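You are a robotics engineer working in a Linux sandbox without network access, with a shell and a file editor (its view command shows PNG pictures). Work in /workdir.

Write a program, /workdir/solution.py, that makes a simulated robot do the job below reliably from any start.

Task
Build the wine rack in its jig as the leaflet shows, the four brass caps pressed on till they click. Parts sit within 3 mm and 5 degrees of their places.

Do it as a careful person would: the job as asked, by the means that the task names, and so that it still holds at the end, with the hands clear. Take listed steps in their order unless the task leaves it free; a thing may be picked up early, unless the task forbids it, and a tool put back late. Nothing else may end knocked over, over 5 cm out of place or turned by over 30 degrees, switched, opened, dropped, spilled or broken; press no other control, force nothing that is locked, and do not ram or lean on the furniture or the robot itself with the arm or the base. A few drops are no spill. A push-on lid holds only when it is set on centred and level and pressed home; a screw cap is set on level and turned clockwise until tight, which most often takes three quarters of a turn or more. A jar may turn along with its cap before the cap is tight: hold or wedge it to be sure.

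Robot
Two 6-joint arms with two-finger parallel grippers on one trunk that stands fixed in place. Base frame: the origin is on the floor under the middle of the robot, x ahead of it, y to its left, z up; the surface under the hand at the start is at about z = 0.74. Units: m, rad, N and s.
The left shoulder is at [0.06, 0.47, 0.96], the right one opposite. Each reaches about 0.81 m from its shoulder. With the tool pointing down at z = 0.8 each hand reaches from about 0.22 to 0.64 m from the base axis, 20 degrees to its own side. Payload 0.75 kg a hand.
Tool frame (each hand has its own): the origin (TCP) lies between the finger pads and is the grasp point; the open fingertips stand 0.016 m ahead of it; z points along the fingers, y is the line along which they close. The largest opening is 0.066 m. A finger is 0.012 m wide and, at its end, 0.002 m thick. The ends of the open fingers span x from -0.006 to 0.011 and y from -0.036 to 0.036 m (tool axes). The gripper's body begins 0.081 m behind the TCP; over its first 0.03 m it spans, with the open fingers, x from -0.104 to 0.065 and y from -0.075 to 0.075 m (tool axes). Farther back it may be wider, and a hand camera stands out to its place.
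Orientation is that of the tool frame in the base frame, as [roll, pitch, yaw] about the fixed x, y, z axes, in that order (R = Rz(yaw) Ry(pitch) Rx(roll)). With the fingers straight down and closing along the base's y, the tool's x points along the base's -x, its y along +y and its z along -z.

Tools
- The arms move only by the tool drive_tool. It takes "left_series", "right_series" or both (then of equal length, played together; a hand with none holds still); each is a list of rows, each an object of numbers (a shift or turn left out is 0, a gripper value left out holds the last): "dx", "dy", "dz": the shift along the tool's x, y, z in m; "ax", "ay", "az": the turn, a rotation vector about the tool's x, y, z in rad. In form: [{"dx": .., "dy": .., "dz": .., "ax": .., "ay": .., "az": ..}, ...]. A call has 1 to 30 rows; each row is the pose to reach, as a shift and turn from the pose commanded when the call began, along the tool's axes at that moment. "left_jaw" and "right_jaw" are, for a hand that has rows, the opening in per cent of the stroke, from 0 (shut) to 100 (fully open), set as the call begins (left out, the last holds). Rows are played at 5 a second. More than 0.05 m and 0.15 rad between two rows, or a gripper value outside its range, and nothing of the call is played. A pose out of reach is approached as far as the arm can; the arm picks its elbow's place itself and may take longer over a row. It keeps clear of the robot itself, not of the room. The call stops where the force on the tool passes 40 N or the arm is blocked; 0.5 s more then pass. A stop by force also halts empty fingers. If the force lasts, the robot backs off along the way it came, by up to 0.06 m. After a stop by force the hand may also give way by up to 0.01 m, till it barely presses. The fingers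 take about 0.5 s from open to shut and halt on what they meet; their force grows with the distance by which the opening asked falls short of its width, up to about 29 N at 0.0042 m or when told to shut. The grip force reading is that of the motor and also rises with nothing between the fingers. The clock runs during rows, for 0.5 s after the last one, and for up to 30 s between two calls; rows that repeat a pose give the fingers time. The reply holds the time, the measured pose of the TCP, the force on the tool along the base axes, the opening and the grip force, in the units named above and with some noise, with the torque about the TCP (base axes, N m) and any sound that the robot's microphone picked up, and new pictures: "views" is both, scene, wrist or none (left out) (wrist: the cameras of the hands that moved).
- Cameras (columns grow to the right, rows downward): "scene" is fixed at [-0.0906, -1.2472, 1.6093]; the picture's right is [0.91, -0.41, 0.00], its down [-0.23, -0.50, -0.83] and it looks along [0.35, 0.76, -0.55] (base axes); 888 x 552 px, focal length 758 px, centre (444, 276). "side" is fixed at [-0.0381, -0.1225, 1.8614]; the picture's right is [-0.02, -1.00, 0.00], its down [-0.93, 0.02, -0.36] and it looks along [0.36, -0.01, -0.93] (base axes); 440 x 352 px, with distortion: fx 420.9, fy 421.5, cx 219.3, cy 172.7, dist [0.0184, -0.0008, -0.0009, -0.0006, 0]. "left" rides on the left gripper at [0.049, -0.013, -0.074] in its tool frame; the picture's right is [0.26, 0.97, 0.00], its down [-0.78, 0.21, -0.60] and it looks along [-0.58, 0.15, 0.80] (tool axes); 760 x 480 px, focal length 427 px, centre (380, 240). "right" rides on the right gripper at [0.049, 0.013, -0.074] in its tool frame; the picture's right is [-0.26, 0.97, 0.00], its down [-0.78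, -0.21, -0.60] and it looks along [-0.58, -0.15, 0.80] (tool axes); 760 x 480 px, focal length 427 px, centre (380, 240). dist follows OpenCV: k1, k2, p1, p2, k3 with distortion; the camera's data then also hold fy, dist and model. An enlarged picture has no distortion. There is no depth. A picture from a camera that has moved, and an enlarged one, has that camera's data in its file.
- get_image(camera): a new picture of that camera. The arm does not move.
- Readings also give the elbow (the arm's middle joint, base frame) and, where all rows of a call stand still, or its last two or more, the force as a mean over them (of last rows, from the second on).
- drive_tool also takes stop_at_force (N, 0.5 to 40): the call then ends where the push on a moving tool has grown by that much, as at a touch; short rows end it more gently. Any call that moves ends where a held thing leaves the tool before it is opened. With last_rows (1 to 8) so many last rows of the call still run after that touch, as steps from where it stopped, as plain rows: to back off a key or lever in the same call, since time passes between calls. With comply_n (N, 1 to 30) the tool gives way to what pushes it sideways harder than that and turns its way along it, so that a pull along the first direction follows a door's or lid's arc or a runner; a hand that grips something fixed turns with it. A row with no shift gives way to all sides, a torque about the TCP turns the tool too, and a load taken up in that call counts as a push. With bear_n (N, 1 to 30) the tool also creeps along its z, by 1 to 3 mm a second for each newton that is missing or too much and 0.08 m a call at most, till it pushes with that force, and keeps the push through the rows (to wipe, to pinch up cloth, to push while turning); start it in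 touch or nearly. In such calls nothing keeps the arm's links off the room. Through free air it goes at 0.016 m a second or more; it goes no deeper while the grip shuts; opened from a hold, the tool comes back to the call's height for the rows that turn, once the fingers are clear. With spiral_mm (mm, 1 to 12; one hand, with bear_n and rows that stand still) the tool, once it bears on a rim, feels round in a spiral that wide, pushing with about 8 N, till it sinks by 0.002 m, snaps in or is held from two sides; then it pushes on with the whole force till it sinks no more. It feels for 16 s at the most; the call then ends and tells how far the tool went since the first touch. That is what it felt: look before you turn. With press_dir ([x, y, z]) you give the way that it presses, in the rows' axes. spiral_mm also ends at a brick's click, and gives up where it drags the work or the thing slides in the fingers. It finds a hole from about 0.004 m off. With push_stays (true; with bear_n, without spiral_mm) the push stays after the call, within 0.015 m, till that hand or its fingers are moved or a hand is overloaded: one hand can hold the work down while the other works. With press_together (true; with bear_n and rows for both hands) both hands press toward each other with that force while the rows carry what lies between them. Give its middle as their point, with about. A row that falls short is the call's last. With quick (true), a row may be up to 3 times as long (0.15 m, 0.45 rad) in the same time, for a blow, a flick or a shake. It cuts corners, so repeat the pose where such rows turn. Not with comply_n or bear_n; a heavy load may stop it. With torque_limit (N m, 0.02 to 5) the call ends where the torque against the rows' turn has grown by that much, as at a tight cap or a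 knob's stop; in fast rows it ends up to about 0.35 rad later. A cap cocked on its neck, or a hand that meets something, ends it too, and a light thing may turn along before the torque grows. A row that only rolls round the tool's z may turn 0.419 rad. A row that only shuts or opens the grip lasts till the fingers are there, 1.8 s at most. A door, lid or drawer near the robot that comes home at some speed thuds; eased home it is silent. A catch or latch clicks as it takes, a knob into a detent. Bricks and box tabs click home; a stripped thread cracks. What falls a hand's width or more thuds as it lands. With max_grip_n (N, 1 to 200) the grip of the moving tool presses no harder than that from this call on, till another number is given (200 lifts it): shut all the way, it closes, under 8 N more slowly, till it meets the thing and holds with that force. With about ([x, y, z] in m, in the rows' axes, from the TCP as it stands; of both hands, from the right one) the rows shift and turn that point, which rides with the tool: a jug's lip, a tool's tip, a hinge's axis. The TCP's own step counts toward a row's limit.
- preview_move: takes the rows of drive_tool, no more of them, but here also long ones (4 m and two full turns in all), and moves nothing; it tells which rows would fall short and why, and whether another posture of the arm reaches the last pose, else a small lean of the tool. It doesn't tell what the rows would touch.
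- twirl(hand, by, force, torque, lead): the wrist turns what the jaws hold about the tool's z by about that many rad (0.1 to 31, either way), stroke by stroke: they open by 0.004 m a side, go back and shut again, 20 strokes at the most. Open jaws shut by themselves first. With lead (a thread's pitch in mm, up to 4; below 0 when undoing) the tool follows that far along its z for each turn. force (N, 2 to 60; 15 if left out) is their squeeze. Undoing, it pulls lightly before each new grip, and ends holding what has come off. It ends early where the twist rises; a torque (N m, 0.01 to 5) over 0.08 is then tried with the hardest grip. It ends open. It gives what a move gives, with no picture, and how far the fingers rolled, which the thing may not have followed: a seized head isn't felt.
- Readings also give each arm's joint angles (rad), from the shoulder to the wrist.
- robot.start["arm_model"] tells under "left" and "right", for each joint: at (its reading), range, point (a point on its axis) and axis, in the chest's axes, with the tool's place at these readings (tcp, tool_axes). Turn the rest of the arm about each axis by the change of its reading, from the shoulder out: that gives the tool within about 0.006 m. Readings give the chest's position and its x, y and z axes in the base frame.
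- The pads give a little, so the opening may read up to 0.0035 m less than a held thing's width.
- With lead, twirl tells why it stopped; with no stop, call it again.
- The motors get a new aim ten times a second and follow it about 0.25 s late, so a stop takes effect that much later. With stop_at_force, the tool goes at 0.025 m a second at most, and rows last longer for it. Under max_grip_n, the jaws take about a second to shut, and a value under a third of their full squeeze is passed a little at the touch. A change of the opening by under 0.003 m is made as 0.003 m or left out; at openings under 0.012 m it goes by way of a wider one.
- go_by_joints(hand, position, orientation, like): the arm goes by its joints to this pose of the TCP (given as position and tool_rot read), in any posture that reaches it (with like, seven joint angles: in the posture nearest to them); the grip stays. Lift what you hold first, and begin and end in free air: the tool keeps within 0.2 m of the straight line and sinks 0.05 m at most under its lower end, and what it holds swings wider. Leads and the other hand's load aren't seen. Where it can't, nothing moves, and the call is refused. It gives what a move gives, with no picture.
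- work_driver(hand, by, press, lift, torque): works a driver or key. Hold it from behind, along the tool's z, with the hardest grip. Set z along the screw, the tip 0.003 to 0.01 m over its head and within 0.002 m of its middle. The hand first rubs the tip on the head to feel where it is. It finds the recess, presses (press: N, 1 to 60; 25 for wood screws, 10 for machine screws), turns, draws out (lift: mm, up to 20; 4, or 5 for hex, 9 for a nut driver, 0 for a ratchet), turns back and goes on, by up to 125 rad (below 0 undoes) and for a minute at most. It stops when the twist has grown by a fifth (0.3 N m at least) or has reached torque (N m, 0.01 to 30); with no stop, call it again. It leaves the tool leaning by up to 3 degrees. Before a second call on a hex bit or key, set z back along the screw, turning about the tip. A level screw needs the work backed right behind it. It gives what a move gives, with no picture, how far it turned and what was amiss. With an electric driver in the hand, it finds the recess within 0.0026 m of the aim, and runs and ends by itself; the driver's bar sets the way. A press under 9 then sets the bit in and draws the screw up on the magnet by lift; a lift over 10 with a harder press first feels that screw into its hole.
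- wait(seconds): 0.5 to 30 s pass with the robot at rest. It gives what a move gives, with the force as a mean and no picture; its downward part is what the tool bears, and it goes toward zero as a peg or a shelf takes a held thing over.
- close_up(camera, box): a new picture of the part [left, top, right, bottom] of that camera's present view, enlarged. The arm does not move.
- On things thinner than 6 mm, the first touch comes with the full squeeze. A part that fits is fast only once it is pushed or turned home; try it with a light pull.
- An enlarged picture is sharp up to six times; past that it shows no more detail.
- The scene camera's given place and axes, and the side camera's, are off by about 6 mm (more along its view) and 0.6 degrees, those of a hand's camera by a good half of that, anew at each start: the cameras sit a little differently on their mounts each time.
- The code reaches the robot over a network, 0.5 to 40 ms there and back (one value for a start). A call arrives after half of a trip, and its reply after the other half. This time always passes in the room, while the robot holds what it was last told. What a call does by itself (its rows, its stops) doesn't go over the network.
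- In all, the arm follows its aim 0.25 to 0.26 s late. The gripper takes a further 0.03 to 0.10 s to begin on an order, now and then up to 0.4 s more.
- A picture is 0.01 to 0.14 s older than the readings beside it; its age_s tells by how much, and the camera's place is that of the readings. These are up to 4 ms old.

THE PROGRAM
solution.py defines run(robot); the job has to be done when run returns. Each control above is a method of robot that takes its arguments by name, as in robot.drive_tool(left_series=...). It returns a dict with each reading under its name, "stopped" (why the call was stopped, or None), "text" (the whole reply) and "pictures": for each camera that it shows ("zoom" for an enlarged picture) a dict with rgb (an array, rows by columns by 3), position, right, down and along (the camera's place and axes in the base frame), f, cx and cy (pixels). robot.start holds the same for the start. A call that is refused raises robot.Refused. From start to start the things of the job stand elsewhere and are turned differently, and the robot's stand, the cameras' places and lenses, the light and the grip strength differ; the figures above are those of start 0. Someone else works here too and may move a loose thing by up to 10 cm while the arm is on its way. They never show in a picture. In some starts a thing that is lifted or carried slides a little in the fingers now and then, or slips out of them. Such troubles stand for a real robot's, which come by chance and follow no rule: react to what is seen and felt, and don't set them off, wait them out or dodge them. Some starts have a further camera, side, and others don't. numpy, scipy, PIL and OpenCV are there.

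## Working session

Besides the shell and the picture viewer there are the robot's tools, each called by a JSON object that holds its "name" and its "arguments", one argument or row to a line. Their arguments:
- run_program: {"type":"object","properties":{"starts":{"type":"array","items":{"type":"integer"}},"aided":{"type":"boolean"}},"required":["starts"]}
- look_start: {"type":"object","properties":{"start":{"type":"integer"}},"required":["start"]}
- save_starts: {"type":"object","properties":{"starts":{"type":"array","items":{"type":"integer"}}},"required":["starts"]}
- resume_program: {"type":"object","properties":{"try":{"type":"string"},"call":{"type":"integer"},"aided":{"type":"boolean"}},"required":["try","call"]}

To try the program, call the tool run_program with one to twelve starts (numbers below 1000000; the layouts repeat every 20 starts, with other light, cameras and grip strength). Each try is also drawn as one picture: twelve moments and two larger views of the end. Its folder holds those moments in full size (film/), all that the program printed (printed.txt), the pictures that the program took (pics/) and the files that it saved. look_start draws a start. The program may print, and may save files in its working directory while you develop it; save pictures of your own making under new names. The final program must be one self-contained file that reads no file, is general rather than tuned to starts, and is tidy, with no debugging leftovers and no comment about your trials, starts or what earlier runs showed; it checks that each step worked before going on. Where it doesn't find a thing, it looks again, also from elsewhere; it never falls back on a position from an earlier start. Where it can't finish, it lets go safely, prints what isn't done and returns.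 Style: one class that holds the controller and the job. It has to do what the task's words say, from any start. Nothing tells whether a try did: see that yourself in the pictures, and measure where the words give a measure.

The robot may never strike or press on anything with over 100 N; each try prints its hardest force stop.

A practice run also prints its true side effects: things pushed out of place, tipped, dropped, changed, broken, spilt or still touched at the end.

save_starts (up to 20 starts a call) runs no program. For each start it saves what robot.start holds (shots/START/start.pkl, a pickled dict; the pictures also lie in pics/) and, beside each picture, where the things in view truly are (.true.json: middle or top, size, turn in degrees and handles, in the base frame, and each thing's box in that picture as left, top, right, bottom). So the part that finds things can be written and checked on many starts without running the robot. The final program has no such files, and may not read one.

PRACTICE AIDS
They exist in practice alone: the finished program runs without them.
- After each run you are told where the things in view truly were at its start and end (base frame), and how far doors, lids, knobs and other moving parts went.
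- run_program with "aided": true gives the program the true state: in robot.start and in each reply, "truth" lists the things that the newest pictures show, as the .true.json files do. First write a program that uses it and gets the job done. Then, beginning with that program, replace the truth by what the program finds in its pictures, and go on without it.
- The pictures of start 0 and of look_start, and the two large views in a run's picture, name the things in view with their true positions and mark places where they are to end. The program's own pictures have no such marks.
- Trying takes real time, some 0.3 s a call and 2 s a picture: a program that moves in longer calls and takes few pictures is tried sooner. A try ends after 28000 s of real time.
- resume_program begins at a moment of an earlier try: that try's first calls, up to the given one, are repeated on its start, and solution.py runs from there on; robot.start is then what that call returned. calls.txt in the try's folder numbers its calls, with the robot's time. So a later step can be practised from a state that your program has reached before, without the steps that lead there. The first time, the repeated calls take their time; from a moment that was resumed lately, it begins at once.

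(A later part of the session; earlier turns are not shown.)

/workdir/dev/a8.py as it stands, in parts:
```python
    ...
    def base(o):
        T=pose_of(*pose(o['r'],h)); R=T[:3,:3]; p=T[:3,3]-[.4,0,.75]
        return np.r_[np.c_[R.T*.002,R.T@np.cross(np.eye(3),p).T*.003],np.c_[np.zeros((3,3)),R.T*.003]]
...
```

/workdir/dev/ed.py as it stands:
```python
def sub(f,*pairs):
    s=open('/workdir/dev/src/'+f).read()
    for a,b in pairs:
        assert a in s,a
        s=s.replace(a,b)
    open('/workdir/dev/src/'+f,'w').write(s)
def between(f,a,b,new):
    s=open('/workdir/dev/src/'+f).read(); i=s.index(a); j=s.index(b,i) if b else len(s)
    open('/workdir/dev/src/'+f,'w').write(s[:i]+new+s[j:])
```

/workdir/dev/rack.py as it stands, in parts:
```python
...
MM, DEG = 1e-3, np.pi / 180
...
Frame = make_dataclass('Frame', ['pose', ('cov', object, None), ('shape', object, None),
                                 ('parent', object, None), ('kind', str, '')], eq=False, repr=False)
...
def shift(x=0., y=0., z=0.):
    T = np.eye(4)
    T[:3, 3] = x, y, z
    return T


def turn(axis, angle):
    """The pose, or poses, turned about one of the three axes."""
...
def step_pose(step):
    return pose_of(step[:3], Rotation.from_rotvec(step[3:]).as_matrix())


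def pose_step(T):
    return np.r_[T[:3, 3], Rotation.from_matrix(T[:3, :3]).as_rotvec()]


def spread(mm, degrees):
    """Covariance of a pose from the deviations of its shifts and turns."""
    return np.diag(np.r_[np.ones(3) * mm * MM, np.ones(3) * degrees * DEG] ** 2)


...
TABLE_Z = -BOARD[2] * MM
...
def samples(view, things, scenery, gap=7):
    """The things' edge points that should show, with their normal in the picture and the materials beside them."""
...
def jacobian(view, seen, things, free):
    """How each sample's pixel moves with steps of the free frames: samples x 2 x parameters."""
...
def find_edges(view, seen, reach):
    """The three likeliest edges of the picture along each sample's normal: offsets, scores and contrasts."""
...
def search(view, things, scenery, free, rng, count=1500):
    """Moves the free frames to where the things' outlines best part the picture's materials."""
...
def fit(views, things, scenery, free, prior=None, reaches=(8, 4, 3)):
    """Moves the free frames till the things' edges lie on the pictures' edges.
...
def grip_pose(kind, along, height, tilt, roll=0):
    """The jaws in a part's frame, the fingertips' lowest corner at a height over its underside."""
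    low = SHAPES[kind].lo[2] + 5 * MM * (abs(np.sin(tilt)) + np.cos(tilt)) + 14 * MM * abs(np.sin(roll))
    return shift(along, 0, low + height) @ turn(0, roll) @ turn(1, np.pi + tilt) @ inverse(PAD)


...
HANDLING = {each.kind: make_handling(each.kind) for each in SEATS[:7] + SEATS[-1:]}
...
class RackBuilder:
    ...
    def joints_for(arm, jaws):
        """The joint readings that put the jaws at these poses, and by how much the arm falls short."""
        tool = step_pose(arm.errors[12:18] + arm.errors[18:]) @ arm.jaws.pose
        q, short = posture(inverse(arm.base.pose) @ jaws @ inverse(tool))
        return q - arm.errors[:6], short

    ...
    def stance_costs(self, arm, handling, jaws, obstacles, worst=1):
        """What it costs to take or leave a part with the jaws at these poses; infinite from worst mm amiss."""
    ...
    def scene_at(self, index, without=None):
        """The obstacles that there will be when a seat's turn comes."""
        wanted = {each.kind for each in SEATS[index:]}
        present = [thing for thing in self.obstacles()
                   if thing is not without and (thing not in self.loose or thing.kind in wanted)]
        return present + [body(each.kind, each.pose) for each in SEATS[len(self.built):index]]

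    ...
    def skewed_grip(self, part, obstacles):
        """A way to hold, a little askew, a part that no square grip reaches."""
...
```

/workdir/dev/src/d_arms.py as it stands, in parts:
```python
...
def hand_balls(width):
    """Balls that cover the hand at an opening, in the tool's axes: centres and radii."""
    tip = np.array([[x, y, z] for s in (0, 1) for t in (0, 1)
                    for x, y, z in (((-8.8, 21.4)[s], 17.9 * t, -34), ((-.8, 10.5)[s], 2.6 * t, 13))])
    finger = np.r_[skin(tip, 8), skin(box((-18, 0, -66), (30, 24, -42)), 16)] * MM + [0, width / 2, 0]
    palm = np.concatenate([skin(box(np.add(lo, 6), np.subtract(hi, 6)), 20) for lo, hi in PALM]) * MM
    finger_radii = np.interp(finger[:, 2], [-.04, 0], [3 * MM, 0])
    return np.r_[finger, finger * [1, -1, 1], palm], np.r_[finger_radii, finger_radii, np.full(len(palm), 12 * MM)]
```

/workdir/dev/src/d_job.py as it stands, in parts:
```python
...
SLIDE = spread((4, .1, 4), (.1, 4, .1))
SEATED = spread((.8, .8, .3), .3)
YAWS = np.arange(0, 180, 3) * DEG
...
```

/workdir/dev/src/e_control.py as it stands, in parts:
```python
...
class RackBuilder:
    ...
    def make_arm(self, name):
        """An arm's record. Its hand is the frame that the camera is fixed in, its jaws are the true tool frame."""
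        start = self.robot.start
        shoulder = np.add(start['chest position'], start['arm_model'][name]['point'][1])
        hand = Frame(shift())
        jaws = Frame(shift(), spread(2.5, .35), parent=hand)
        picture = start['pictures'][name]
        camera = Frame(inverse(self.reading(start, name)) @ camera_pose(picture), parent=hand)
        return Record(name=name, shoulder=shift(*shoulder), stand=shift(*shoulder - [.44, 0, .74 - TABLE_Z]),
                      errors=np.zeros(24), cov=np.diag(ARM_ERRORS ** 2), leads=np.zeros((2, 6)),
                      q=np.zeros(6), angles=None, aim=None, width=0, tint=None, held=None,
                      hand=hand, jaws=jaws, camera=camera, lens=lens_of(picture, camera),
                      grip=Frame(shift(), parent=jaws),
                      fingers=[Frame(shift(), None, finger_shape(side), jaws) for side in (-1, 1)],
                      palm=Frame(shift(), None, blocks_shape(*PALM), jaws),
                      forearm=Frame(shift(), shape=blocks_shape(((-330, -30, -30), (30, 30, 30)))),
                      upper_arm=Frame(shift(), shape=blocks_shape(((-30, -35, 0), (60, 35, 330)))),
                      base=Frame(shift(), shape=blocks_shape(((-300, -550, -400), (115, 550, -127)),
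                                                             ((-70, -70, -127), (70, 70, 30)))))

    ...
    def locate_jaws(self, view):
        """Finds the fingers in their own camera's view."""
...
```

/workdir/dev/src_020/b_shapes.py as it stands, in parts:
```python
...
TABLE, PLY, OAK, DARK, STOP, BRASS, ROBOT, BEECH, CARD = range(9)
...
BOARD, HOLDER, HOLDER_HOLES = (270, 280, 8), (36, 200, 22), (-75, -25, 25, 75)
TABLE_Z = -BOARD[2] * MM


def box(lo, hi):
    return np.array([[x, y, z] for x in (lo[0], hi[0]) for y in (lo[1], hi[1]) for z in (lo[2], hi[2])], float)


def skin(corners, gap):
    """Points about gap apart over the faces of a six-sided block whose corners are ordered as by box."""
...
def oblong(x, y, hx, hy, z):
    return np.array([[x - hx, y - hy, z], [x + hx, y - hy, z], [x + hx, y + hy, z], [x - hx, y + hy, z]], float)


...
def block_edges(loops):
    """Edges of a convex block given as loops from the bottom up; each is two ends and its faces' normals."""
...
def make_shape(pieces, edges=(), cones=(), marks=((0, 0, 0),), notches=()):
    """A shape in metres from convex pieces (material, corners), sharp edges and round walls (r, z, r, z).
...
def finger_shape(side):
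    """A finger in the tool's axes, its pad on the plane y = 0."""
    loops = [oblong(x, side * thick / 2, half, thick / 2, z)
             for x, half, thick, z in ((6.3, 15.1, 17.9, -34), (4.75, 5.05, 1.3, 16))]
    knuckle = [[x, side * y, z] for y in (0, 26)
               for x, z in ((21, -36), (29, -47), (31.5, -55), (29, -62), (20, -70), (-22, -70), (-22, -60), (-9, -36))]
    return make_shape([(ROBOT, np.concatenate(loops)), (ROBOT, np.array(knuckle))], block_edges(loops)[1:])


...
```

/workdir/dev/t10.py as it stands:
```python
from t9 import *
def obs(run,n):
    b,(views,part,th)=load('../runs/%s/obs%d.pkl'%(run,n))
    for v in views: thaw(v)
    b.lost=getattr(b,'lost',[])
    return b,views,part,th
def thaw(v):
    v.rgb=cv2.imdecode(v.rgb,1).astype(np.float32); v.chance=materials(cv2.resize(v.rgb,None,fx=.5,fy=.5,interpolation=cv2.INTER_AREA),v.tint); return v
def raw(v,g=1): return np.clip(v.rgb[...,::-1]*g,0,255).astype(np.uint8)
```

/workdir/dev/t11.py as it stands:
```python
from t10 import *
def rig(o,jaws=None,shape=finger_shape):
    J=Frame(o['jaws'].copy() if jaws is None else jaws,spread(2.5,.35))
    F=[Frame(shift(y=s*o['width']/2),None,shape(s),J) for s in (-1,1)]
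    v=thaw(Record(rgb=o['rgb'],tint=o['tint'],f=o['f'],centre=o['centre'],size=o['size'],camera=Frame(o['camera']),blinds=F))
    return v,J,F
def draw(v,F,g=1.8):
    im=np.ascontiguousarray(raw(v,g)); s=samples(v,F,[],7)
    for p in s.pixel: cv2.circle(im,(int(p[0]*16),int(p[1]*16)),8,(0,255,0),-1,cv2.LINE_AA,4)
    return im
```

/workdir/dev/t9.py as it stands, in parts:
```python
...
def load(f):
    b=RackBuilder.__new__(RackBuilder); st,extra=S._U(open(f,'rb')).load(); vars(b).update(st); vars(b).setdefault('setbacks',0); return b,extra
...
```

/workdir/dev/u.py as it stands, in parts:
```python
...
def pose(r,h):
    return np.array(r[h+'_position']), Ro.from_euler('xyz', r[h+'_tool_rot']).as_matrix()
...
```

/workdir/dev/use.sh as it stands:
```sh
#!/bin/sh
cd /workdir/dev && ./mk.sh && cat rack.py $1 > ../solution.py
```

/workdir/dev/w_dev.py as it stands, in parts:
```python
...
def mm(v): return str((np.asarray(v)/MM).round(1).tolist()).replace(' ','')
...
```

View /workdir/dev/m1.png

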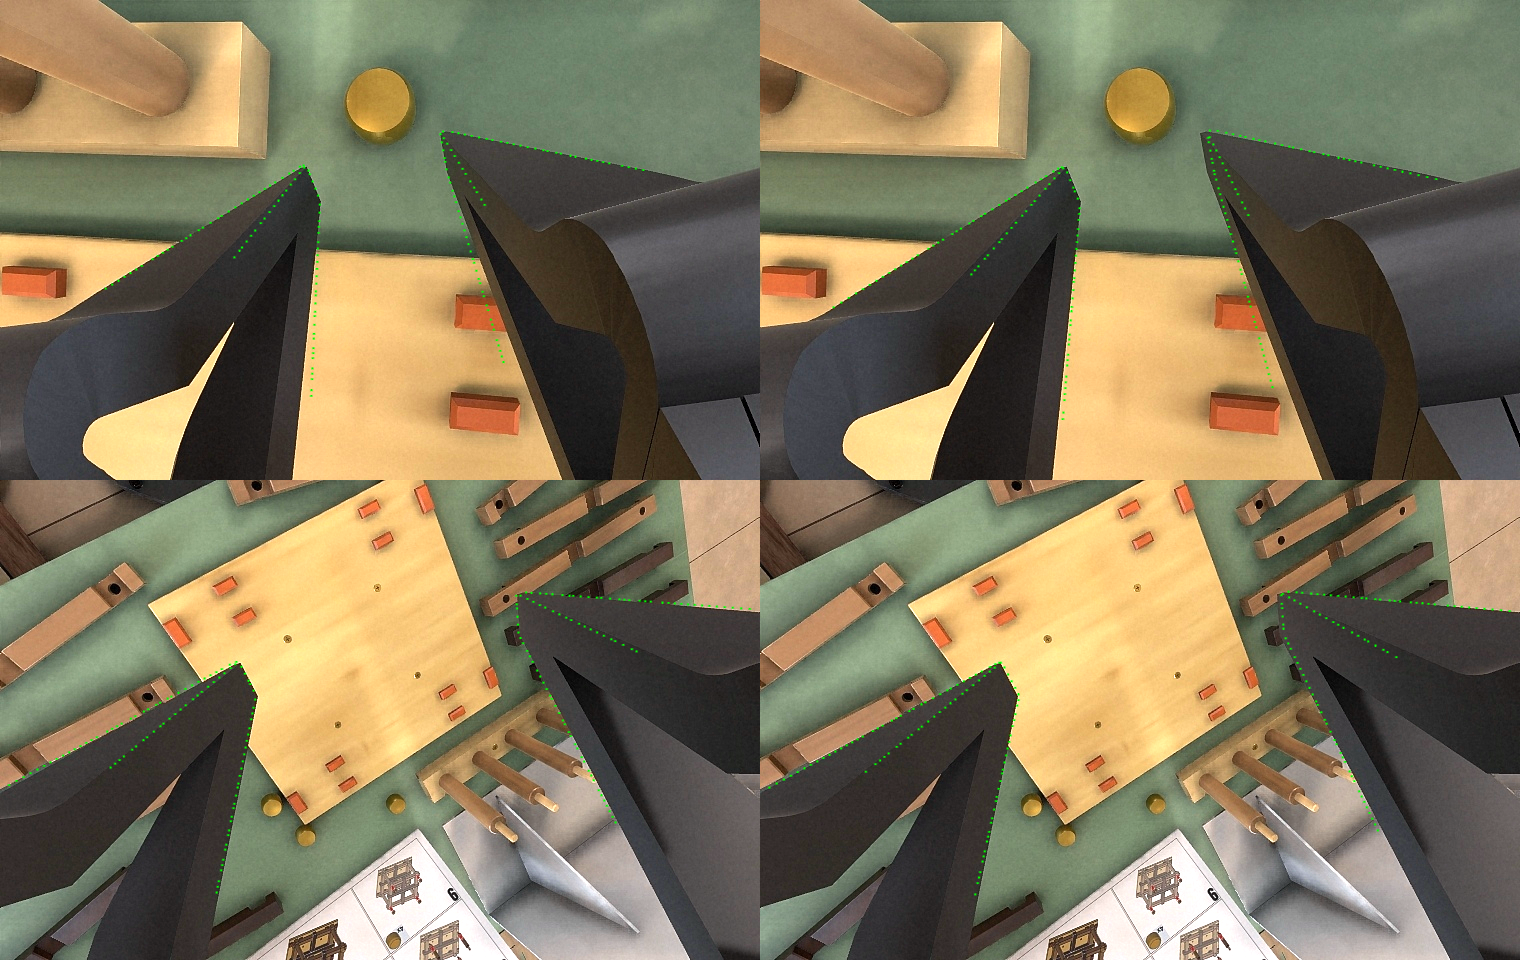

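```bash
cd /workdir/dev; sed -n '/^def block_edges/,/^def hole_edges/p;/^def make_shape/,/^def blocks_shape/p' src/b_shapes.py; cat > a33.py <<'E'
from t11 import *
O=pickle.load(open('fingers.pkl','rb'))
keys=sorted({(o['run'],o['arm']) for o in O if o['run']!='021_start19'})[::2]+[]
keys=sorted({(o['run'],o['arm']) for o in O if o['run'].startswith('021') and o['run']!='021_start19'})
P=np.array([[-.3,9.8,0,1.3],[-8.8,21.4,2,18.5]])   # tip, base: xa xb inner outer
def shape(side):
    loops=[oblong((p[0]+p[1])/2,side*(p[2]+p[3])/2,(p[1]-p[0])/2,(p[3]-p[2])/2,z) for p,z in ((P[1],-34),(P[0],16))]
    knuckle=[[x,side*y,z] for y in (2,26) for x,z in ((21,-36),(29,-47),(31.5,-55),(29,-62),(20,-70),(-22,-70),(-22,-60),(-9,-36))]
    return make_shape([(ROBOT,np.concatenate(loops)),(ROBOT,np.array(knuckle))],block_edges(loops)[1:])
V={}; J={}
for k in keys:
    os_=[o for o in O if (o['run'],o['arm'])==k]; os_=[o for o in os_ if o['width']<.05][:3]+[o for o in os_ if o['width']>.05][:3]
    J[k]=Frame(shift(*os_[0]['jaws'][:3,3]),spread(4,.35)); V[k]=[]
    for o in os_:
        v,_,F=rig(o); v.rgb=v.rgb.astype(np.uint8); v.chance=None
        for f in F: f.parent=J[k]
        V[k].append((v,F))
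n=8+6*len(keys)
for it,(reach,w) in enumerate(((14,6),(12,4),(8,3),(6,2),(5,1.5),(4,1.2),(4,1),(3,1),(3,1))):
    sh=[shape(-1),shape(1)]; H=np.zeros((n,n)); g=np.zeros(n); sup=[]
    for i,k in enumerate(keys):
        for v,F in V[k]:
            for f,s in zip(F,sh): f.shape=s
            v=Record(**{**vars(v),'rgb':v.rgb.astype(np.float32)})
            s=samples(v,F,[]); off,sc,_=find_edges(v,s,reach)
            Jp=np.einsum('ij,ijk->ik',s.normal,jacobian(v,s,F,[J[k]]))
            p=s.point/MM; t=((16-p[:,2])/50)[:,None]; Q=P[0]*(1-t)+P[1]*t; side=s.thing*2-1
            u=(p[:,0]-Q[:,0])/(Q[:,1]-Q[:,0]); w_=(np.abs(p[:,1])-Q[:,2])/(Q[:,3]-Q[:,2])
            D=np.c_[Jp[:,0]*(1-u),Jp[:,0]*u,Jp[:,1]*side*(1-w_),Jp[:,1]*side*w_]*MM
            A=np.c_[D*(1-t),D*t,Jp]; W=sc*np.exp(-.5*(off/w)**2); W/=W.sum(1,keepdims=True)+.2
            idx=np.r_[:8,8+6*i:14+6*i]; H[np.ix_(idx,idx)]+=(A.T*W.sum(1))@A/(4*w*w); g[idx]+=A.T@(W*off).sum(1)/(4*w*w); sup.append(W.sum()/len(W))
        K=np.linalg.inv(J[k].cov); sl=slice(8+6*i,14+6*i); H[sl,sl]+=K; g[sl]-=K@pose_step(J[k].pose)
    H[:8,:8]+=np.diag([1e4,1,1,1,.2,.2,.2,.2]); g[0]+=1e4*(-.3-P[0,0])
    d=np.linalg.solve(H,g); P=P+d[:8].reshape(2,4)
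    for i,k in enumerate(keys): J[k].pose=J[k].pose@step_pose(d[8+6*i:14+6*i])
    X=np.array([pose_step(J[k].pose) for k in keys])/np.r_[[MM]*3,[DEG]*3]
    print(it,P.round(2).tolist(),'sup %.3f'%np.mean(sup),'L',X[::2].mean(0).round(1),'R',X[1::2].mean(0).round(1),X.std(0).round(1))
for k in keys: print(k,(pose_step(J[k].pose)/np.r_[[MM]*3,[DEG]*3]).round(1),mm(J[k].pose[:3,3]-[o for o in O if (o['run'],o['arm'])==k][0]['jaws'][:3,3]))
ims=[]
for k in (('021_start28','right'),('021_start34','left')):
    ims.append(np.hstack([draw(Record(**{**vars(v),'rgb':v.rgb.astype(np.float32)}),F) for v,F in (V[k][0],V[k][3])]))
cv2.imwrite('m1.png',np.vstack(ims))
E
python3 a33.py
```

```text
def block_edges(loops):
    """Edges of a convex block given as loops from the bottom up; each is two ends and its faces' normals."""
    stack = [(loops[0] + loops[0].mean(0)) / 2, *loops, (loops[-1] + loops[-1].mean(0)) / 2]
    edges = []
    for below, loop, above in zip(stack, stack[1:], stack[2:]):
        onward = np.roll(loop, -1, 0)
        lower, upper = unit(np.cross(onward - loop, loop - below)), unit(np.cross(onward - loop, above - loop))
        edges.append(np.stack([loop, onward, lower, upper], 1))
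        if len(loop) == 4 and above is not stack[-1]:
            edges.append(np.stack([loop, above, upper, np.roll(upper, 1, 0)], 1))
    return edges


def hole_edges(radius, z, x, y, up):
def make_shape(pieces, edges=(), cones=(), marks=((0, 0, 0),), notches=()):
    """A shape in metres from convex pieces (material, corners), sharp edges and round walls (r, z, r, z).

    Its marks are the points at which it meets other parts.
    """
    pieces = [(material, corners * MM) for material, corners in pieces]
    edges = np.concatenate([np.zeros((0, 4, 3)), *edges]) * [[MM], [MM], [1], [1]]
    run = edges[:, 1] - edges[:, 0]
    count = np.maximum(np.round(np.linalg.norm(run, axis=1) / MM), 1).astype(int)
    edge = np.repeat(np.arange(len(edges)), count)
    share = (np.arange(len(edge)) - (np.cumsum(count) - count)[edge] + .5) / count[edge]
    corners = np.concatenate([corners for _, corners in pieces])
    lo, hi = corners.min(0), corners.max(0)
    return Record(pieces=[(material, planes_of(corners)) for material, corners in pieces], material=pieces[0][0],
                  boxes=[(corners.min(0), corners.max(0)) for _, corners in pieces],
                  lo=lo, hi=hi, bounds=planes_of(box(lo, hi)), edges=edges, edge=edge,
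                  points=edges[edge, 0] + share[:, None] * run[edge], along=unit(run[edge]),
                  filling=skin(box(lo + (hi - lo) / 8, hi - (hi - lo) / 8), min(hi - lo) / 3 + 2 * MM),
                  cones=np.array(cones) * MM, marks=np.array(marks) * MM, notches=notches)


def blocks_shape(*blocks):
0 [[-0.3, 10.02, 0.16, 1.49], [-13.54, 20.71, 3.59, 21.85]] sup 0.720 L [ 0.4  0.   0.6  0.   0.  -0. ] R [-2.5 -0.7  0.4  0.1  0.  -0. ] [2.9 2.1 3.3 0.1 0.1 0.1]
1 [[-0.3, 9.87, 0.07, 1.69], [-16.72, 19.95, 4.53, 23.56]] sup 0.721 L [ 0.5  0.2  0.6  0.  -0.  -0.1] R [-2.4 -0.8  0.3  0.1  0.   0. ] [2.9 2.1 3.4 0.1 0.1 0.2]
2 [[-0.3, 9.79, -0.02, 1.77], [-17.98, 19.62, 4.89, 24.14]] sup 0.719 L [ 0.7  0.2  0.5 -0.  -0.  -0.1] R [-2.3 -0.8  0.2  0.1  0.   0.1] [3.  2.1 3.5 0.2 0.1 0.2]
3 [[-0.3, 9.74, -0.06, 1.82], [-18.27, 19.54, 4.97, 24.19]] sup 0.706 L [ 0.7  0.2  0.5 -0.  -0.1 -0.2] R [-2.2 -0.8  0.2  0.1  0.   0.1] [3.  2.1 3.5 0.2 0.1 0.2]
4 [[-0.3, 9.73, -0.06, 1.83], [-18.29, 19.52, 4.97, 24.12]] sup 0.693 L [ 0.7  0.2  0.5 -0.1 -0.1 -0.2] R [-2.2 -0.8  0.2  0.1 -0.   0.1] [3.  2.1 3.5 0.2 0.1 0.2]
5 [[-0.3, 9.72, -0.05, 1.84], [-18.26, 19.52, 4.96, 24.07]] sup 0.682 L [ 0.7  0.2  0.6 -0.1 -0.1 -0.2] R [-2.2 -0.8  0.3  0.2 -0.   0.1] [3.  2.1 3.5 0.2 0.2 0.2]
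6 [[-0.3, 9.73, -0.05, 1.83], [-18.23, 19.51, 4.94, 24.03]] sup 0.671 L [ 0.7  0.2  0.6 -0.1 -0.1 -0.2] R [-2.2 -0.8  0.3  0.2 -0.1  0.1] [3.  2.1 3.5 0.2 0.2 0.2]
7 [[-0.3, 9.72, -0.05, 1.83], [-18.22, 19.51, 4.94, 24.02]] sup 0.672 L [ 0.7  0.2  0.6 -0.1 -0.1 -0.2] R [-2.2 -0.8  0.3  0.2 -0.1  0.1] [3.  2.1 3.5 0.2 0.2 0.2]
8 [[-0.3, 9.72, -0.05, 1.82], [-18.21, 19.52, 4.94, 24.01]] sup 0.671 L [ 0.7  0.2  0.6 -0.1 -0.1 -0.2] R [-2.2 -0.8  0.3  0.2 -0.1  0.1] [3.  2.1 3.5 0.2 0.2 0.2]
('021_start22', 'left') [ 3.2  0.4 -0.2 -0.5 -0.4 -0.1] [-0.1,0.5,-0.5]
('021_start22', 'right') [-1.6  2.   4.5  0.   0.1  0.1] [-0.3,-0.4,-0.0]
('021_start23', 'left') [ 3.1 -1.4 -5.3  0.  -0.1 -0.3] [-0.1,0.4,-0.5]
('021_start23', 'right') [-5.9 -0.6  7.8  0.2  0.  -0.2] [-0.5,-0.5,0.3]
('021_start27', 'left') [-0.1 -3.1  0.7 -0.2  0.1 -0.2] [-0.3,0.4,0.0]
('021_start27', 'right') [-3.1 -2.1 -5.   0.2 -0.1  0.4] [-0.3,-0.5,-0.5]
('021_start28', 'left') [-1.7  0.2  2.  -0.1 -0.  -0. ] [-0.3,0.4,-0.2]
('021_start28', 'right') [-1.6  0.9  2.3  0.1 -0.1  0.1] [-0.2,-0.5,-0.2]
('021_start29', 'left') [-2.4  2.8 -2.5  0.  -0.4 -0.3] [-0.2,0.5,-0.4]
('021_start29', 'right') [-6.9 -2.1  0.9  0.4 -0.2 -0. ] [-0.4,-0.6,-0.2]
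('021_start30', 'left') [ 2.  -4.1  1.2  0.4 -0.1 -0.4] [-0.2,0.4,-0.1]
('021_start30', 'right') [ 0.2 -1.1 -3.3  0.  -0.2 -0. ] [-0.2,-0.5,-0.4]
('021_start33', 'left') [ 3.3  3.5  7.9 -0.1 -0.2 -0.2] [-0.2,0.7,0.1]
('021_start33', 'right') [ 0.8 -1.7  1.9  0.1  0.   0.2] [0.1,-1.0,-0.2]
('021_start34', 'left') [3.4 3.3 2.6 0.1 0.  0.1] [0.1,0.6,-0.7]
('021_start34', 'right') [-4.6 -2.7  3.3  0.3 -0.2  0.4] [-0.3,-0.5,-0.3]
('021_start36', 'left') [-0.8  0.4 -2.   0.1  0.1 -0.4] [-0.2,0.5,-0.3]
('021_start36', 'right') [-0.5 -2.7 -3.4  0.3 -0.1  0.2] [-0.2,-0.5,-0.4]
('021_start38', 'left') [ 1.1 -1.7 -0.3 -0.6 -0.2 -0. ] [-0.1,0.3,-0.3]
('021_start38', 'right') [ 2.2  0.5 -2.6  0.  -0.2 -0.1] [-0.0,-0.5,-0.6]
('021_start39', 'left') [-3.7  2.   2.6 -0.1 -0.4 -0.4] [-0.4,0.6,0.1]
('021_start39', 'right') [-3.5  0.9 -2.6  0.1  0.2  0.4] [-0.3,-0.4,-0.2]
```

View /workdir/dev/m1.png

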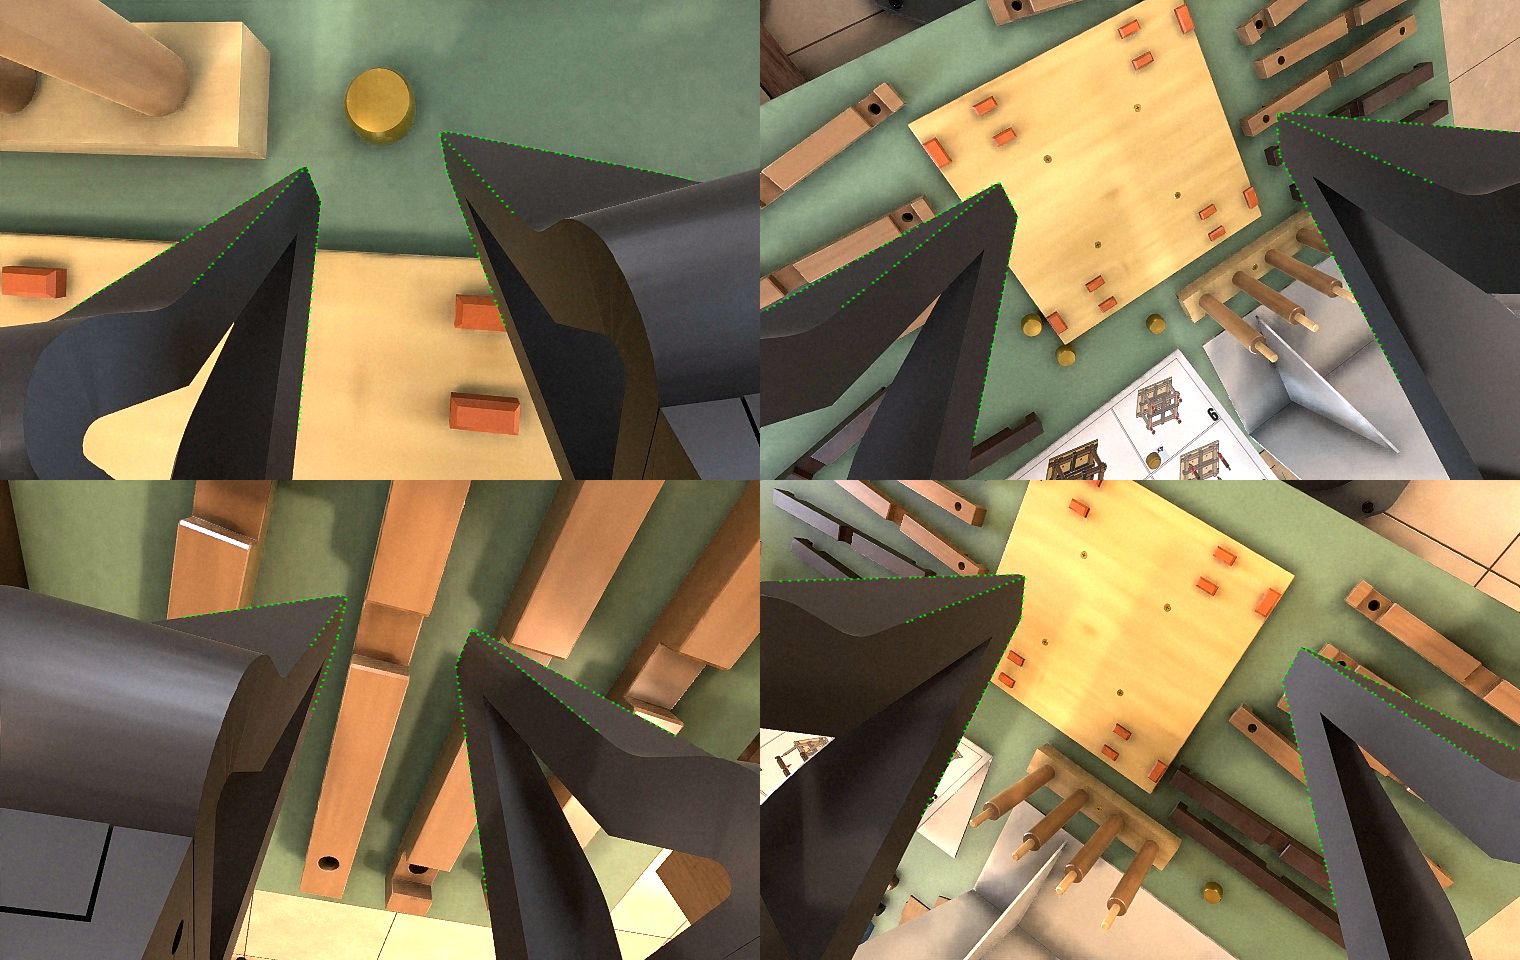

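```bash
cd /workdir/dev; cp -r src src_021; python3 - <<'E'
from ed import *
sub('b_shapes.py',('''    """A finger in the tool's axes, its pad on the plane y = 0."""
    loops = [oblong(x, side * thick / 2, half, thick / 2, z)
             for x, half, thick, z in ((6.3, 15.1, 17.9, -34), (4.75, 5.05, 1.3, 16))]
    knuckle = [[x, side * y, z] for y in (0, 26)
               for x, z in ((21, -36), (29, -47), (31.5, -55), (29, -62), (20, -70), (-22, -70), (-22, -60), (-9, -36))]
''','''    """A finger in the tool's axes, the pad at its tip on the plane y = 0."""
    loops = [oblong(x, side * y, hx, hy, z) for x, y, hx, hy, z in FINGER]
    profile = ((20, -36), (29, -47), (31.5, -55), (29, -62), (20, -70), (-22, -70), (-24, -55), (-19, -36))
    knuckle = [[x, side * y, z] for y in (4, 30) for x, z in profile]
'''),('''TABLE_Z = -BOARD[2] * MM
''','''TABLE_Z = -BOARD[2] * MM
# A finger's cross-section at its root and at its tip: middle x and y, half widths, z.
FINGER = ((.65, 14.5, 18.85, 9.55, -34), (4.7, .9, 5, .9, 16))
'''))
sub('d_arms.py',('''                    for x, y, z in (((-8.8, 21.4)[s], 17.9 * t, -34), ((-.8, 10.5)[s], 2.6 * t, 13))])
    finger = np.r_[skin(tip, 8), skin(box((-18, 0, -66), (30, 24, -42)), 16)] * MM + [0, width / 2, 0]''',
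'''                    for x, y, z in (((-16, 18)[s], (6, 22)[t], -34), ((-1.2, 10.3)[s], 3 * t, 13))])
    finger = np.r_[skin(tip, 8), skin(box((-20, 6, -66), (30, 27, -42)), 16)] * MM + [0, width / 2, 0]'''))
sub('e_control.py',('spread(2.5, .35)','MOUNTED'))
sub('d_job.py',('SEATED = spread(','MOUNTED = spread(4, .3)\nSEATED = spread('))
E
./use.sh w_dev.py; cat > a34.py <<'E'
from t11 import *
O=pickle.load(open('fingers.pkl','rb'))
rng=np.random.default_rng(0); R={}
for o in O:
    if not o['run'].startswith('021') and o['width']<.05: continue
    v,J,F=rig(o,shift()); J.cov=MOUNTED
    search(v,F,[],[J],rng); r=fit([v],F,[],[J],[shift()],(10,6,4))
    R.setdefault((o['run'],o['arm']),[]).append((*(J.pose[:3,3]/MM),(r.found/r.due).min(),r.support,o['width']))
X=[]
for k,rows in R.items():
    a=np.array(rows); m=np.median(a[:,:3],0); e=np.linalg.norm(a[:,:3]-m,axis=1); X+=list(np.c_[e,a[:,3:]])
    if e.max()>1.2 or '19' in k[0]: print(k,m.round(1),e.round(1),a[:,3].round(2))
X=np.array(X); print(len(X),'err pct',np.percentile(X[:,0],[50,90,99]).round(2),'good min-share pct',np.percentile(X[X[:,0]<1.2,1],[0,1,5,50]).round(2),'bad',X[X[:,0]>1.2].round(2))
E
python3 a34.py
```

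```text
('021_start19', 'right') [  5.5   2.8 -11.7] [ 0.   0.   0.2 17.5  0.2  0.5  1.4  0.4  6.5 10.9 14.6] [0.56 0.56 0.67 0.06 0.73 0.65 0.43 0.66 0.19 0.3  0.08]
('021_start19', 'left') [-3.4  0.8  1.9] [0.2 6.9 0.7 7.9 0.2 0.6 0.  0.1 0.  0.  0. ] [0.63 0.46 0.68 0.48 0.73 0.62 0.65 0.65 0.67 0.74 0.71]
('021_start22', 'right') [-1.7  2.   4.7] [0.4 0.4 0.1 8.6 0.5 0.3 0.  0.  0.1 0.  0. ] [0.65 0.61 0.66 0.45 0.74 0.72 0.64 0.58 0.67 0.7  0.66]
('021_start23', 'right') [-6.  -0.6  8. ] [ 0.1  7.6  0.3  8.5  0.1  0.2 10.6  0.1  0.   0.   0.1  0.1] [0.58 0.51 0.73 0.45 0.78 0.69 0.27 0.65 0.64 0.69 0.69 0.71]
('021_start27', 'right') [-3.2 -2.1 -4.8] [6.2 0.5 0.4 0.3 0.6 0.6 0.1 0.  0.  0.  0. ] [0.55 0.63 0.64 0.73 0.61 0.61 0.64 0.64 0.7  0.73 0.69]
('021_start28', 'right') [-1.7  0.8  2.4] [0.3 0.1 0.3 7.6 0.5 0.6 0.1 0.  0.1 0.  0. ] [0.63 0.58 0.75 0.51 0.62 0.77 0.63 0.7  0.64 0.69 0.73]
('021_start29', 'right') [-6.9 -2.1  1.1] [6.5 0.2 0.2 6.3 0.2 0.2 0.  0.  0.  0.  0. ] [0.52 0.64 0.71 0.48 0.65 0.67 0.66 0.64 0.72 0.72 0.7 ]
('021_start30', 'right') [ 0.2 -1.2 -3.1] [0.1 0.1 0.3 0.  6.7 0.  0.  0.  0.1 0.1] [0.58 0.57 0.74 0.53 0.48 0.62 0.69 0.64 0.65 0.69]
('021_start33', 'right') [ 0.7 -1.7  2.1] [2.7 0.2 6.8 0.2 6.6 0.4 0.1 0.2 0.  0.  0. ] [0.34 0.58 0.52 0.74 0.49 0.76 0.69 0.65 0.69 0.71 0.7 ]
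('021_start33', 'left') [3.3 3.6 8.1] [0.3 5.1 0.6 0.1 0.1 0.1 0.1 0.1] [0.58 0.44 0.72 0.57 0.56 0.67 0.66 0.68]
('021_start36', 'right') [-0.5 -2.7 -3.1] [0.2 0.1 0.8 5.7 0.  0.  0.  0.  0. ] [0.55 0.51 0.68 0.47 0.6  0.56 0.58 0.61 0.69]
('021_start36', 'left') [-0.8  0.4 -1.9] [0.8 5.7 0.4 0.1 0.3 0.  0.1 0.  0.  0.  0.1] [0.7  0.41 0.74 0.72 0.66 0.66 0.64 0.64 0.69 0.61 0.7 ]
('021_start38', 'left') [ 1.1 -1.7 -0.1] [0.2 9.7 0.5 0.1 0.  0.1 0.1 0. ] [0.65 0.44 0.75 0.68 0.63 0.65 0.62 0.66]
('021_start39', 'right') [-3.6  0.9 -2.4] [0.2 0.1 0.1 8.4 0.3 0.1 0.1 0.1 0.  0.1 0.1] [0.6  0.56 0.65 0.4  0.75 0.51 0.64 0.62 0.66 0.68 0.69]
('021_start39', 'left') [-3.7  2.1  2.8] [0.  6.4 0.2 6.4 0.2 0.2 0.1 0.1 0.1 0.1 0. ] [0.61 0.4  0.69 0.43 0.62 0.59 0.66 0.63 0.64 0.7  0.69]
('020_start33', 'left') [3.3 3.5 8.2] [0.  7.5 0.1 0.1 0. ] [0.58 0.49 0.68 0.74 0.7 ]
362 err pct [ 0.08  0.64 10.03] good min-share pct [0.41 0.48 0.55 0.66] bad [[17.53  0.06  0.29  0.03]
 [ 1.36  0.43  0.54  0.07]
 [ 6.45  0.19  0.41  0.07]
 [10.87  0.3   0.32  0.07]
 [14.58  0.08  0.38  0.07]
 [ 6.9   0.46  0.55  0.03]
 [ 7.95  0.48  0.48  0.03]
 [ 8.64  0.45  0.47  0.03]
 [ 7.59  0.51  0.53  0.03]
 [ 8.49  0.45  0.46  0.03]
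 [10.56  0.27  0.32  0.  ]
 [ 6.24  0.55  0.57  0.03]
 [ 7.65  0.51  0.51  0.03]
 [ 6.5   0.52  0.54  0.03]
 [ 6.32  0.48  0.48  0.03]
 [ 6.7   0.48  0.56  0.03]
 [ 2.71  0.34  0.35  0.03]
 [ 6.82  0.52  0.54  0.03]
 [ 6.61  0.49  0.52  0.03]
 [ 5.06  0.44  0.57  0.03]
 [ 5.71  0.47  0.47  0.03]
 [ 5.7   0.41  0.55  0.03]
 [ 9.7   0.44  0.53  0.03]
 [ 8.44  0.4   0.44  0.03]
 [ 6.43  0.4   0.5   0.03]
 [ 6.35  0.43  0.47  0.03]
 [ 7.51  0.49  0.6   0.07]]
```

```bash
cd /workdir/dev; python3 - <<'E'
from ed import *
between('e_control.py','    def locate_jaws(self, view):',None,'''    def locate_jaws(self, view):
        """Finds the fingers in their own camera's view: where they were, unless a fresh search suits it better."""
        jaws, fingers, tries = view.arm.jaws, view.arm.fingers, []
        known = jaws.pose, jaws.cov
        for fresh in (False, True, True):
            jaws.pose, jaws.cov = prior, _ = (shift(), MOUNTED) if fresh else known
            if fresh:
                search(view, fingers, [], [jaws], self.rng)
            result = fit([view], fingers, [], [jaws], [prior], (10, 6, 4))
            tries.append((result.support - .04 * fresh, jaws.pose, result.cov[jaws] + spread(.2, .03)))
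        support, *found = max(tries, key=lambda row: row[0])
        jaws.pose, jaws.cov = found if support > .35 else known
''')
E
./use.sh w_dev.py; cat > a35.py <<'E'
from t11 import *
O=pickle.load(open('fingers.pkl','rb'))
b=RackBuilder.__new__(RackBuilder); b.rng=np.random.default_rng(0); R={}
for o in O:
    if o['run'].startswith('021'): R.setdefault((o['run'],o['arm']),[]).append(o)
t=time.process_time(); n=0
for k,os_ in R.items():
    os_=sorted(os_,key=lambda o:o['width']<.05); pose,cov=shift(),MOUNTED; out=[]
    for o in os_:
        v,J,F=rig(o,pose); J.cov=cov; v.arm=Record(jaws=J,fingers=F); b.locate_jaws(v); pose,cov=J.pose,J.cov; out.append(pose_step(pose)/np.r_[[MM]*3,[DEG]*3]); n+=1
    a=np.array(out); e=np.linalg.norm(a[:,:3]-np.median(a[:,:3],0),axis=1)
    print(k,a[-1].round(1),e.round(1))
print((time.process_time()-t)/n)
E
python3 a35.py
```

```text
('021_start19', 'right') [  5.6   2.9 -12.1   0.4  -0.3   0.3] [1.5 0.1 0.1 0.1 0.1 0.1 0.2 0.1 0.  0.1 0.1]
('021_start19', 'left') [-3.5  0.8  2.1 -0.4 -0.  -0.1] [0.1 0.1 0.  0.  0.  0.1 0.1 0.4 0.1 0.  0.2]
('021_start22', 'right') [-1.9  2.   4.9  0.1  0.1  0.2] [0.1 0.  0.  0.  0.  0.1 0.2 0.  0.1 0.2 0.2]
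('021_start22', 'left') [ 3.2  0.4 -0.2 -0.6 -0.5 -0.2] [0.1 0.1 0.1 0.2 0.2 0.1 0.1 0.1 0.1 0.1 0.2]
('021_start23', 'right') [-6.6 -0.9  7.7  0.2  0.  -0.1] [0.1 0.  0.  0.  0.  0.1 0.  0.1 0.2 0.  0.1 0.8]
('021_start23', 'left') [ 3.  -1.3 -5.  -0.1 -0.1 -0.5] [0.1 0.1 0.  0.  0.  0.1 0.2 0.2 0.1 0.1 0.2]
('021_start27', 'right') [-3.1 -2.  -5.1  0.3 -0.1  0.5] [0.1 0.  0.  0.  0.  0.1 0.2 0.3 0.3 0.1 0.3]
('021_start27', 'left') [-0.2 -3.1  0.8 -0.3  0.1 -0.3] [0.  0.  0.  0.1 0.  0.3 0.1 0.1 0.2 0.3 0.1]
('021_start28', 'right') [-1.9  0.8  2.9  0.1 -0.1  0.2] [0.1 0.  0.  0.  0.  0.1 0.  0.1 0.2 0.3 0.5]
('021_start28', 'left') [-2.   0.3  2.7 -0.1 -0.  -0.1] [0.1 0.1 0.1 0.1 0.1 0.  0.  0.3 0.4 0.6]
('021_start29', 'right') [-7.1 -2.2  1.3  0.4 -0.2  0.1] [0.1 0.1 0.1 0.  0.  0.1 0.1 0.  0.1 0.2 0.2]
('021_start29', 'left') [-2.5  2.9 -2.2 -0.  -0.4 -0.4] [0.1 0.1 0.  0.1 0.  0.  0.1 0.2]
('021_start30', 'right') [ 0.2 -1.1 -3.1 -0.  -0.2  0.1] [0.  0.  0.  0.  0.  0.  0.  0.1 0.  0.1]
('021_start30', 'left') [ 2.  -4.1  1.4  0.3 -0.1 -0.4] [0.  0.  0.1 0.1 0.1 0.  0.1 0.1 0.2 0.  0. ]
('021_start33', 'right') [ 0.6 -1.7  2.3  0.2 -0.   0.2] [0.1 0.2 0.1 0.1 0.1 0.1 0.1 0.  0.1 0.1 0.2]
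('021_start33', 'left') [ 3.1  3.6  8.5 -0.1 -0.2 -0.2] [0.1 0.1 0.1 0.1 0.  0.1 0.2 0.3]
('021_start34', 'right') [-4.7 -2.7  3.6  0.3 -0.2  0.5] [0.1 0.1 0.1 0.  0.1 0.  0.  0.1 0.2 0.4 0.1]
('021_start34', 'left') [ 3.4  3.4  2.8  0.1 -0.   0. ] [0.1 0.1 0.1 0.1 0.  0.1 0.1 0.2 0.3 0.1 0.1]
('021_start36', 'right') [-0.8 -2.8 -2.8  0.3 -0.1  0.3] [0.  0.  0.  0.  0.  0.1 0.1 0.4 0.4]
('021_start36', 'left') [-0.9  0.4 -1.8  0.1  0.1 -0.5] [0.  0.  0.  0.1 0.  0.2 0.3 0.3 0.2 0.1 0. ]
('021_start38', 'right') [ 2.2  0.5 -2.5  0.  -0.2 -0.1] [0.  0.  0.  0.  0.  0.1 0.3 0.3 0.1 0.1 0.1]
('021_start38', 'left') [ 1.2 -1.7 -0.4 -0.6 -0.2 -0.1] [0.1 0.  0.  0.1 0.  0.1 0.2 0.4]
('021_start39', 'right') [-3.7  0.9 -2.2  0.1  0.2  0.6] [0.  0.1 0.1 0.  0.  0.1 0.1 0.1 0.1 0.1 0.1]
('021_start39', 'left') [-3.8  2.1  2.8 -0.2 -0.4 -0.5] [0.1 0.1 0.1 0.1 0.  0.  0.  0.1 0.  0.1 0. ]
0.33467121938095235
```

```bash
cd /workdir/dev; python3 - <<'E'
import pickle
s=pickle.load(open('../shots/0/start.pkl','rb'))
print(s['arm_model']['right']['range'])
E
cat > a36.py <<'E'
from t9 import *
b,_=load('../runs/021_start19/state127.pkl')
caps=[p for p in b.loose if p.kind=='cap']; c=max(caps,key=lambda c:c.pose[0,3]); h=HANDLING['cap']; arm=b.arms[1]
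rng=np.random.default_rng(0)
N=40000
tr=rng.uniform([-np.pi,2*MM,-58*DEG,-25*DEG],[np.pi,6*MM,45*DEG,25*DEG],(N,4))
grips=turn(2,tr[:,0])@np.array([grip_pose('cap',0,*r[1:]) for r in tr])
for x,y in((220,-20),(227,-12),(235,-12),(240,-20),(248,-9),(235,20),(235,200),(235,170)):
    c.pose=shift(x*MM,y*MM,TABLE_Z); arm=b.arms[y<100]
    out=[]
    for obs in([b.table],b.scene_at(0,c)):
        v=b.stance_costs(arm,h,c.pose@grips,obs,2); k=v.argmin()
        out.append('%d ok, %.1f %s q%s'%(np.isfinite(v).sum(),v[k],(tr[k]/[DEG,MM,DEG,DEG]).round(),b.joints_for(arm,c.pose@grips[k])[0].round(1)) if v[k]<np.inf else 'none')
    print(x,y,round(np.linalg.norm((arm.base.pose-c.pose)[:2,3])/MM),out,b.skewed_grip(c,obs)[1].min().round(1))
E
python3 a36.py
```

```text
[[-3.05433, 3.05433], [-1.81514, 1.22173], [0.0, 0.0], [0.03491, 3.10669], [-3.05433, 3.05433], [-1.8326, 2.19911], [-3.05433, 3.05433]]
220 -20 729 ['402 ok, 1.1 [-174.    5.   40.  -24.] q[ 0.5  1.2  0.8 -0.   0.4 -2.5]', '153 ok, 1.1 [ 66.   5. -51. -23.] q[ 0.4  1.2  0.8  1.   0.4 -1.7]'] inf
227 -12 739 ['40 ok, 1.5 [ 11.   5. -45.  24.] q[0.5 1.2 0.8 0.2 0.3 0.3]', '10 ok, 2.2 [ 21.   4. -51.  21.] q[ 0.5  1.2  0.8  0.7  0.3 -0.3]'] inf
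235 -12 746 ['none', 'none'] inf
240 -20 746 ['none', 'none'] inf
248 -9 758 ['none', 'none'] inf
235 20 762 ['none', 'none'] inf
235 200 733 ['32 ok, 1.6 [-57.   6. -49.  23.] q[-0.5  1.2  0.8 -0.7  0.3  1.4]', 'none'] inf
235 170 748 ['none', 'none'] inf
```

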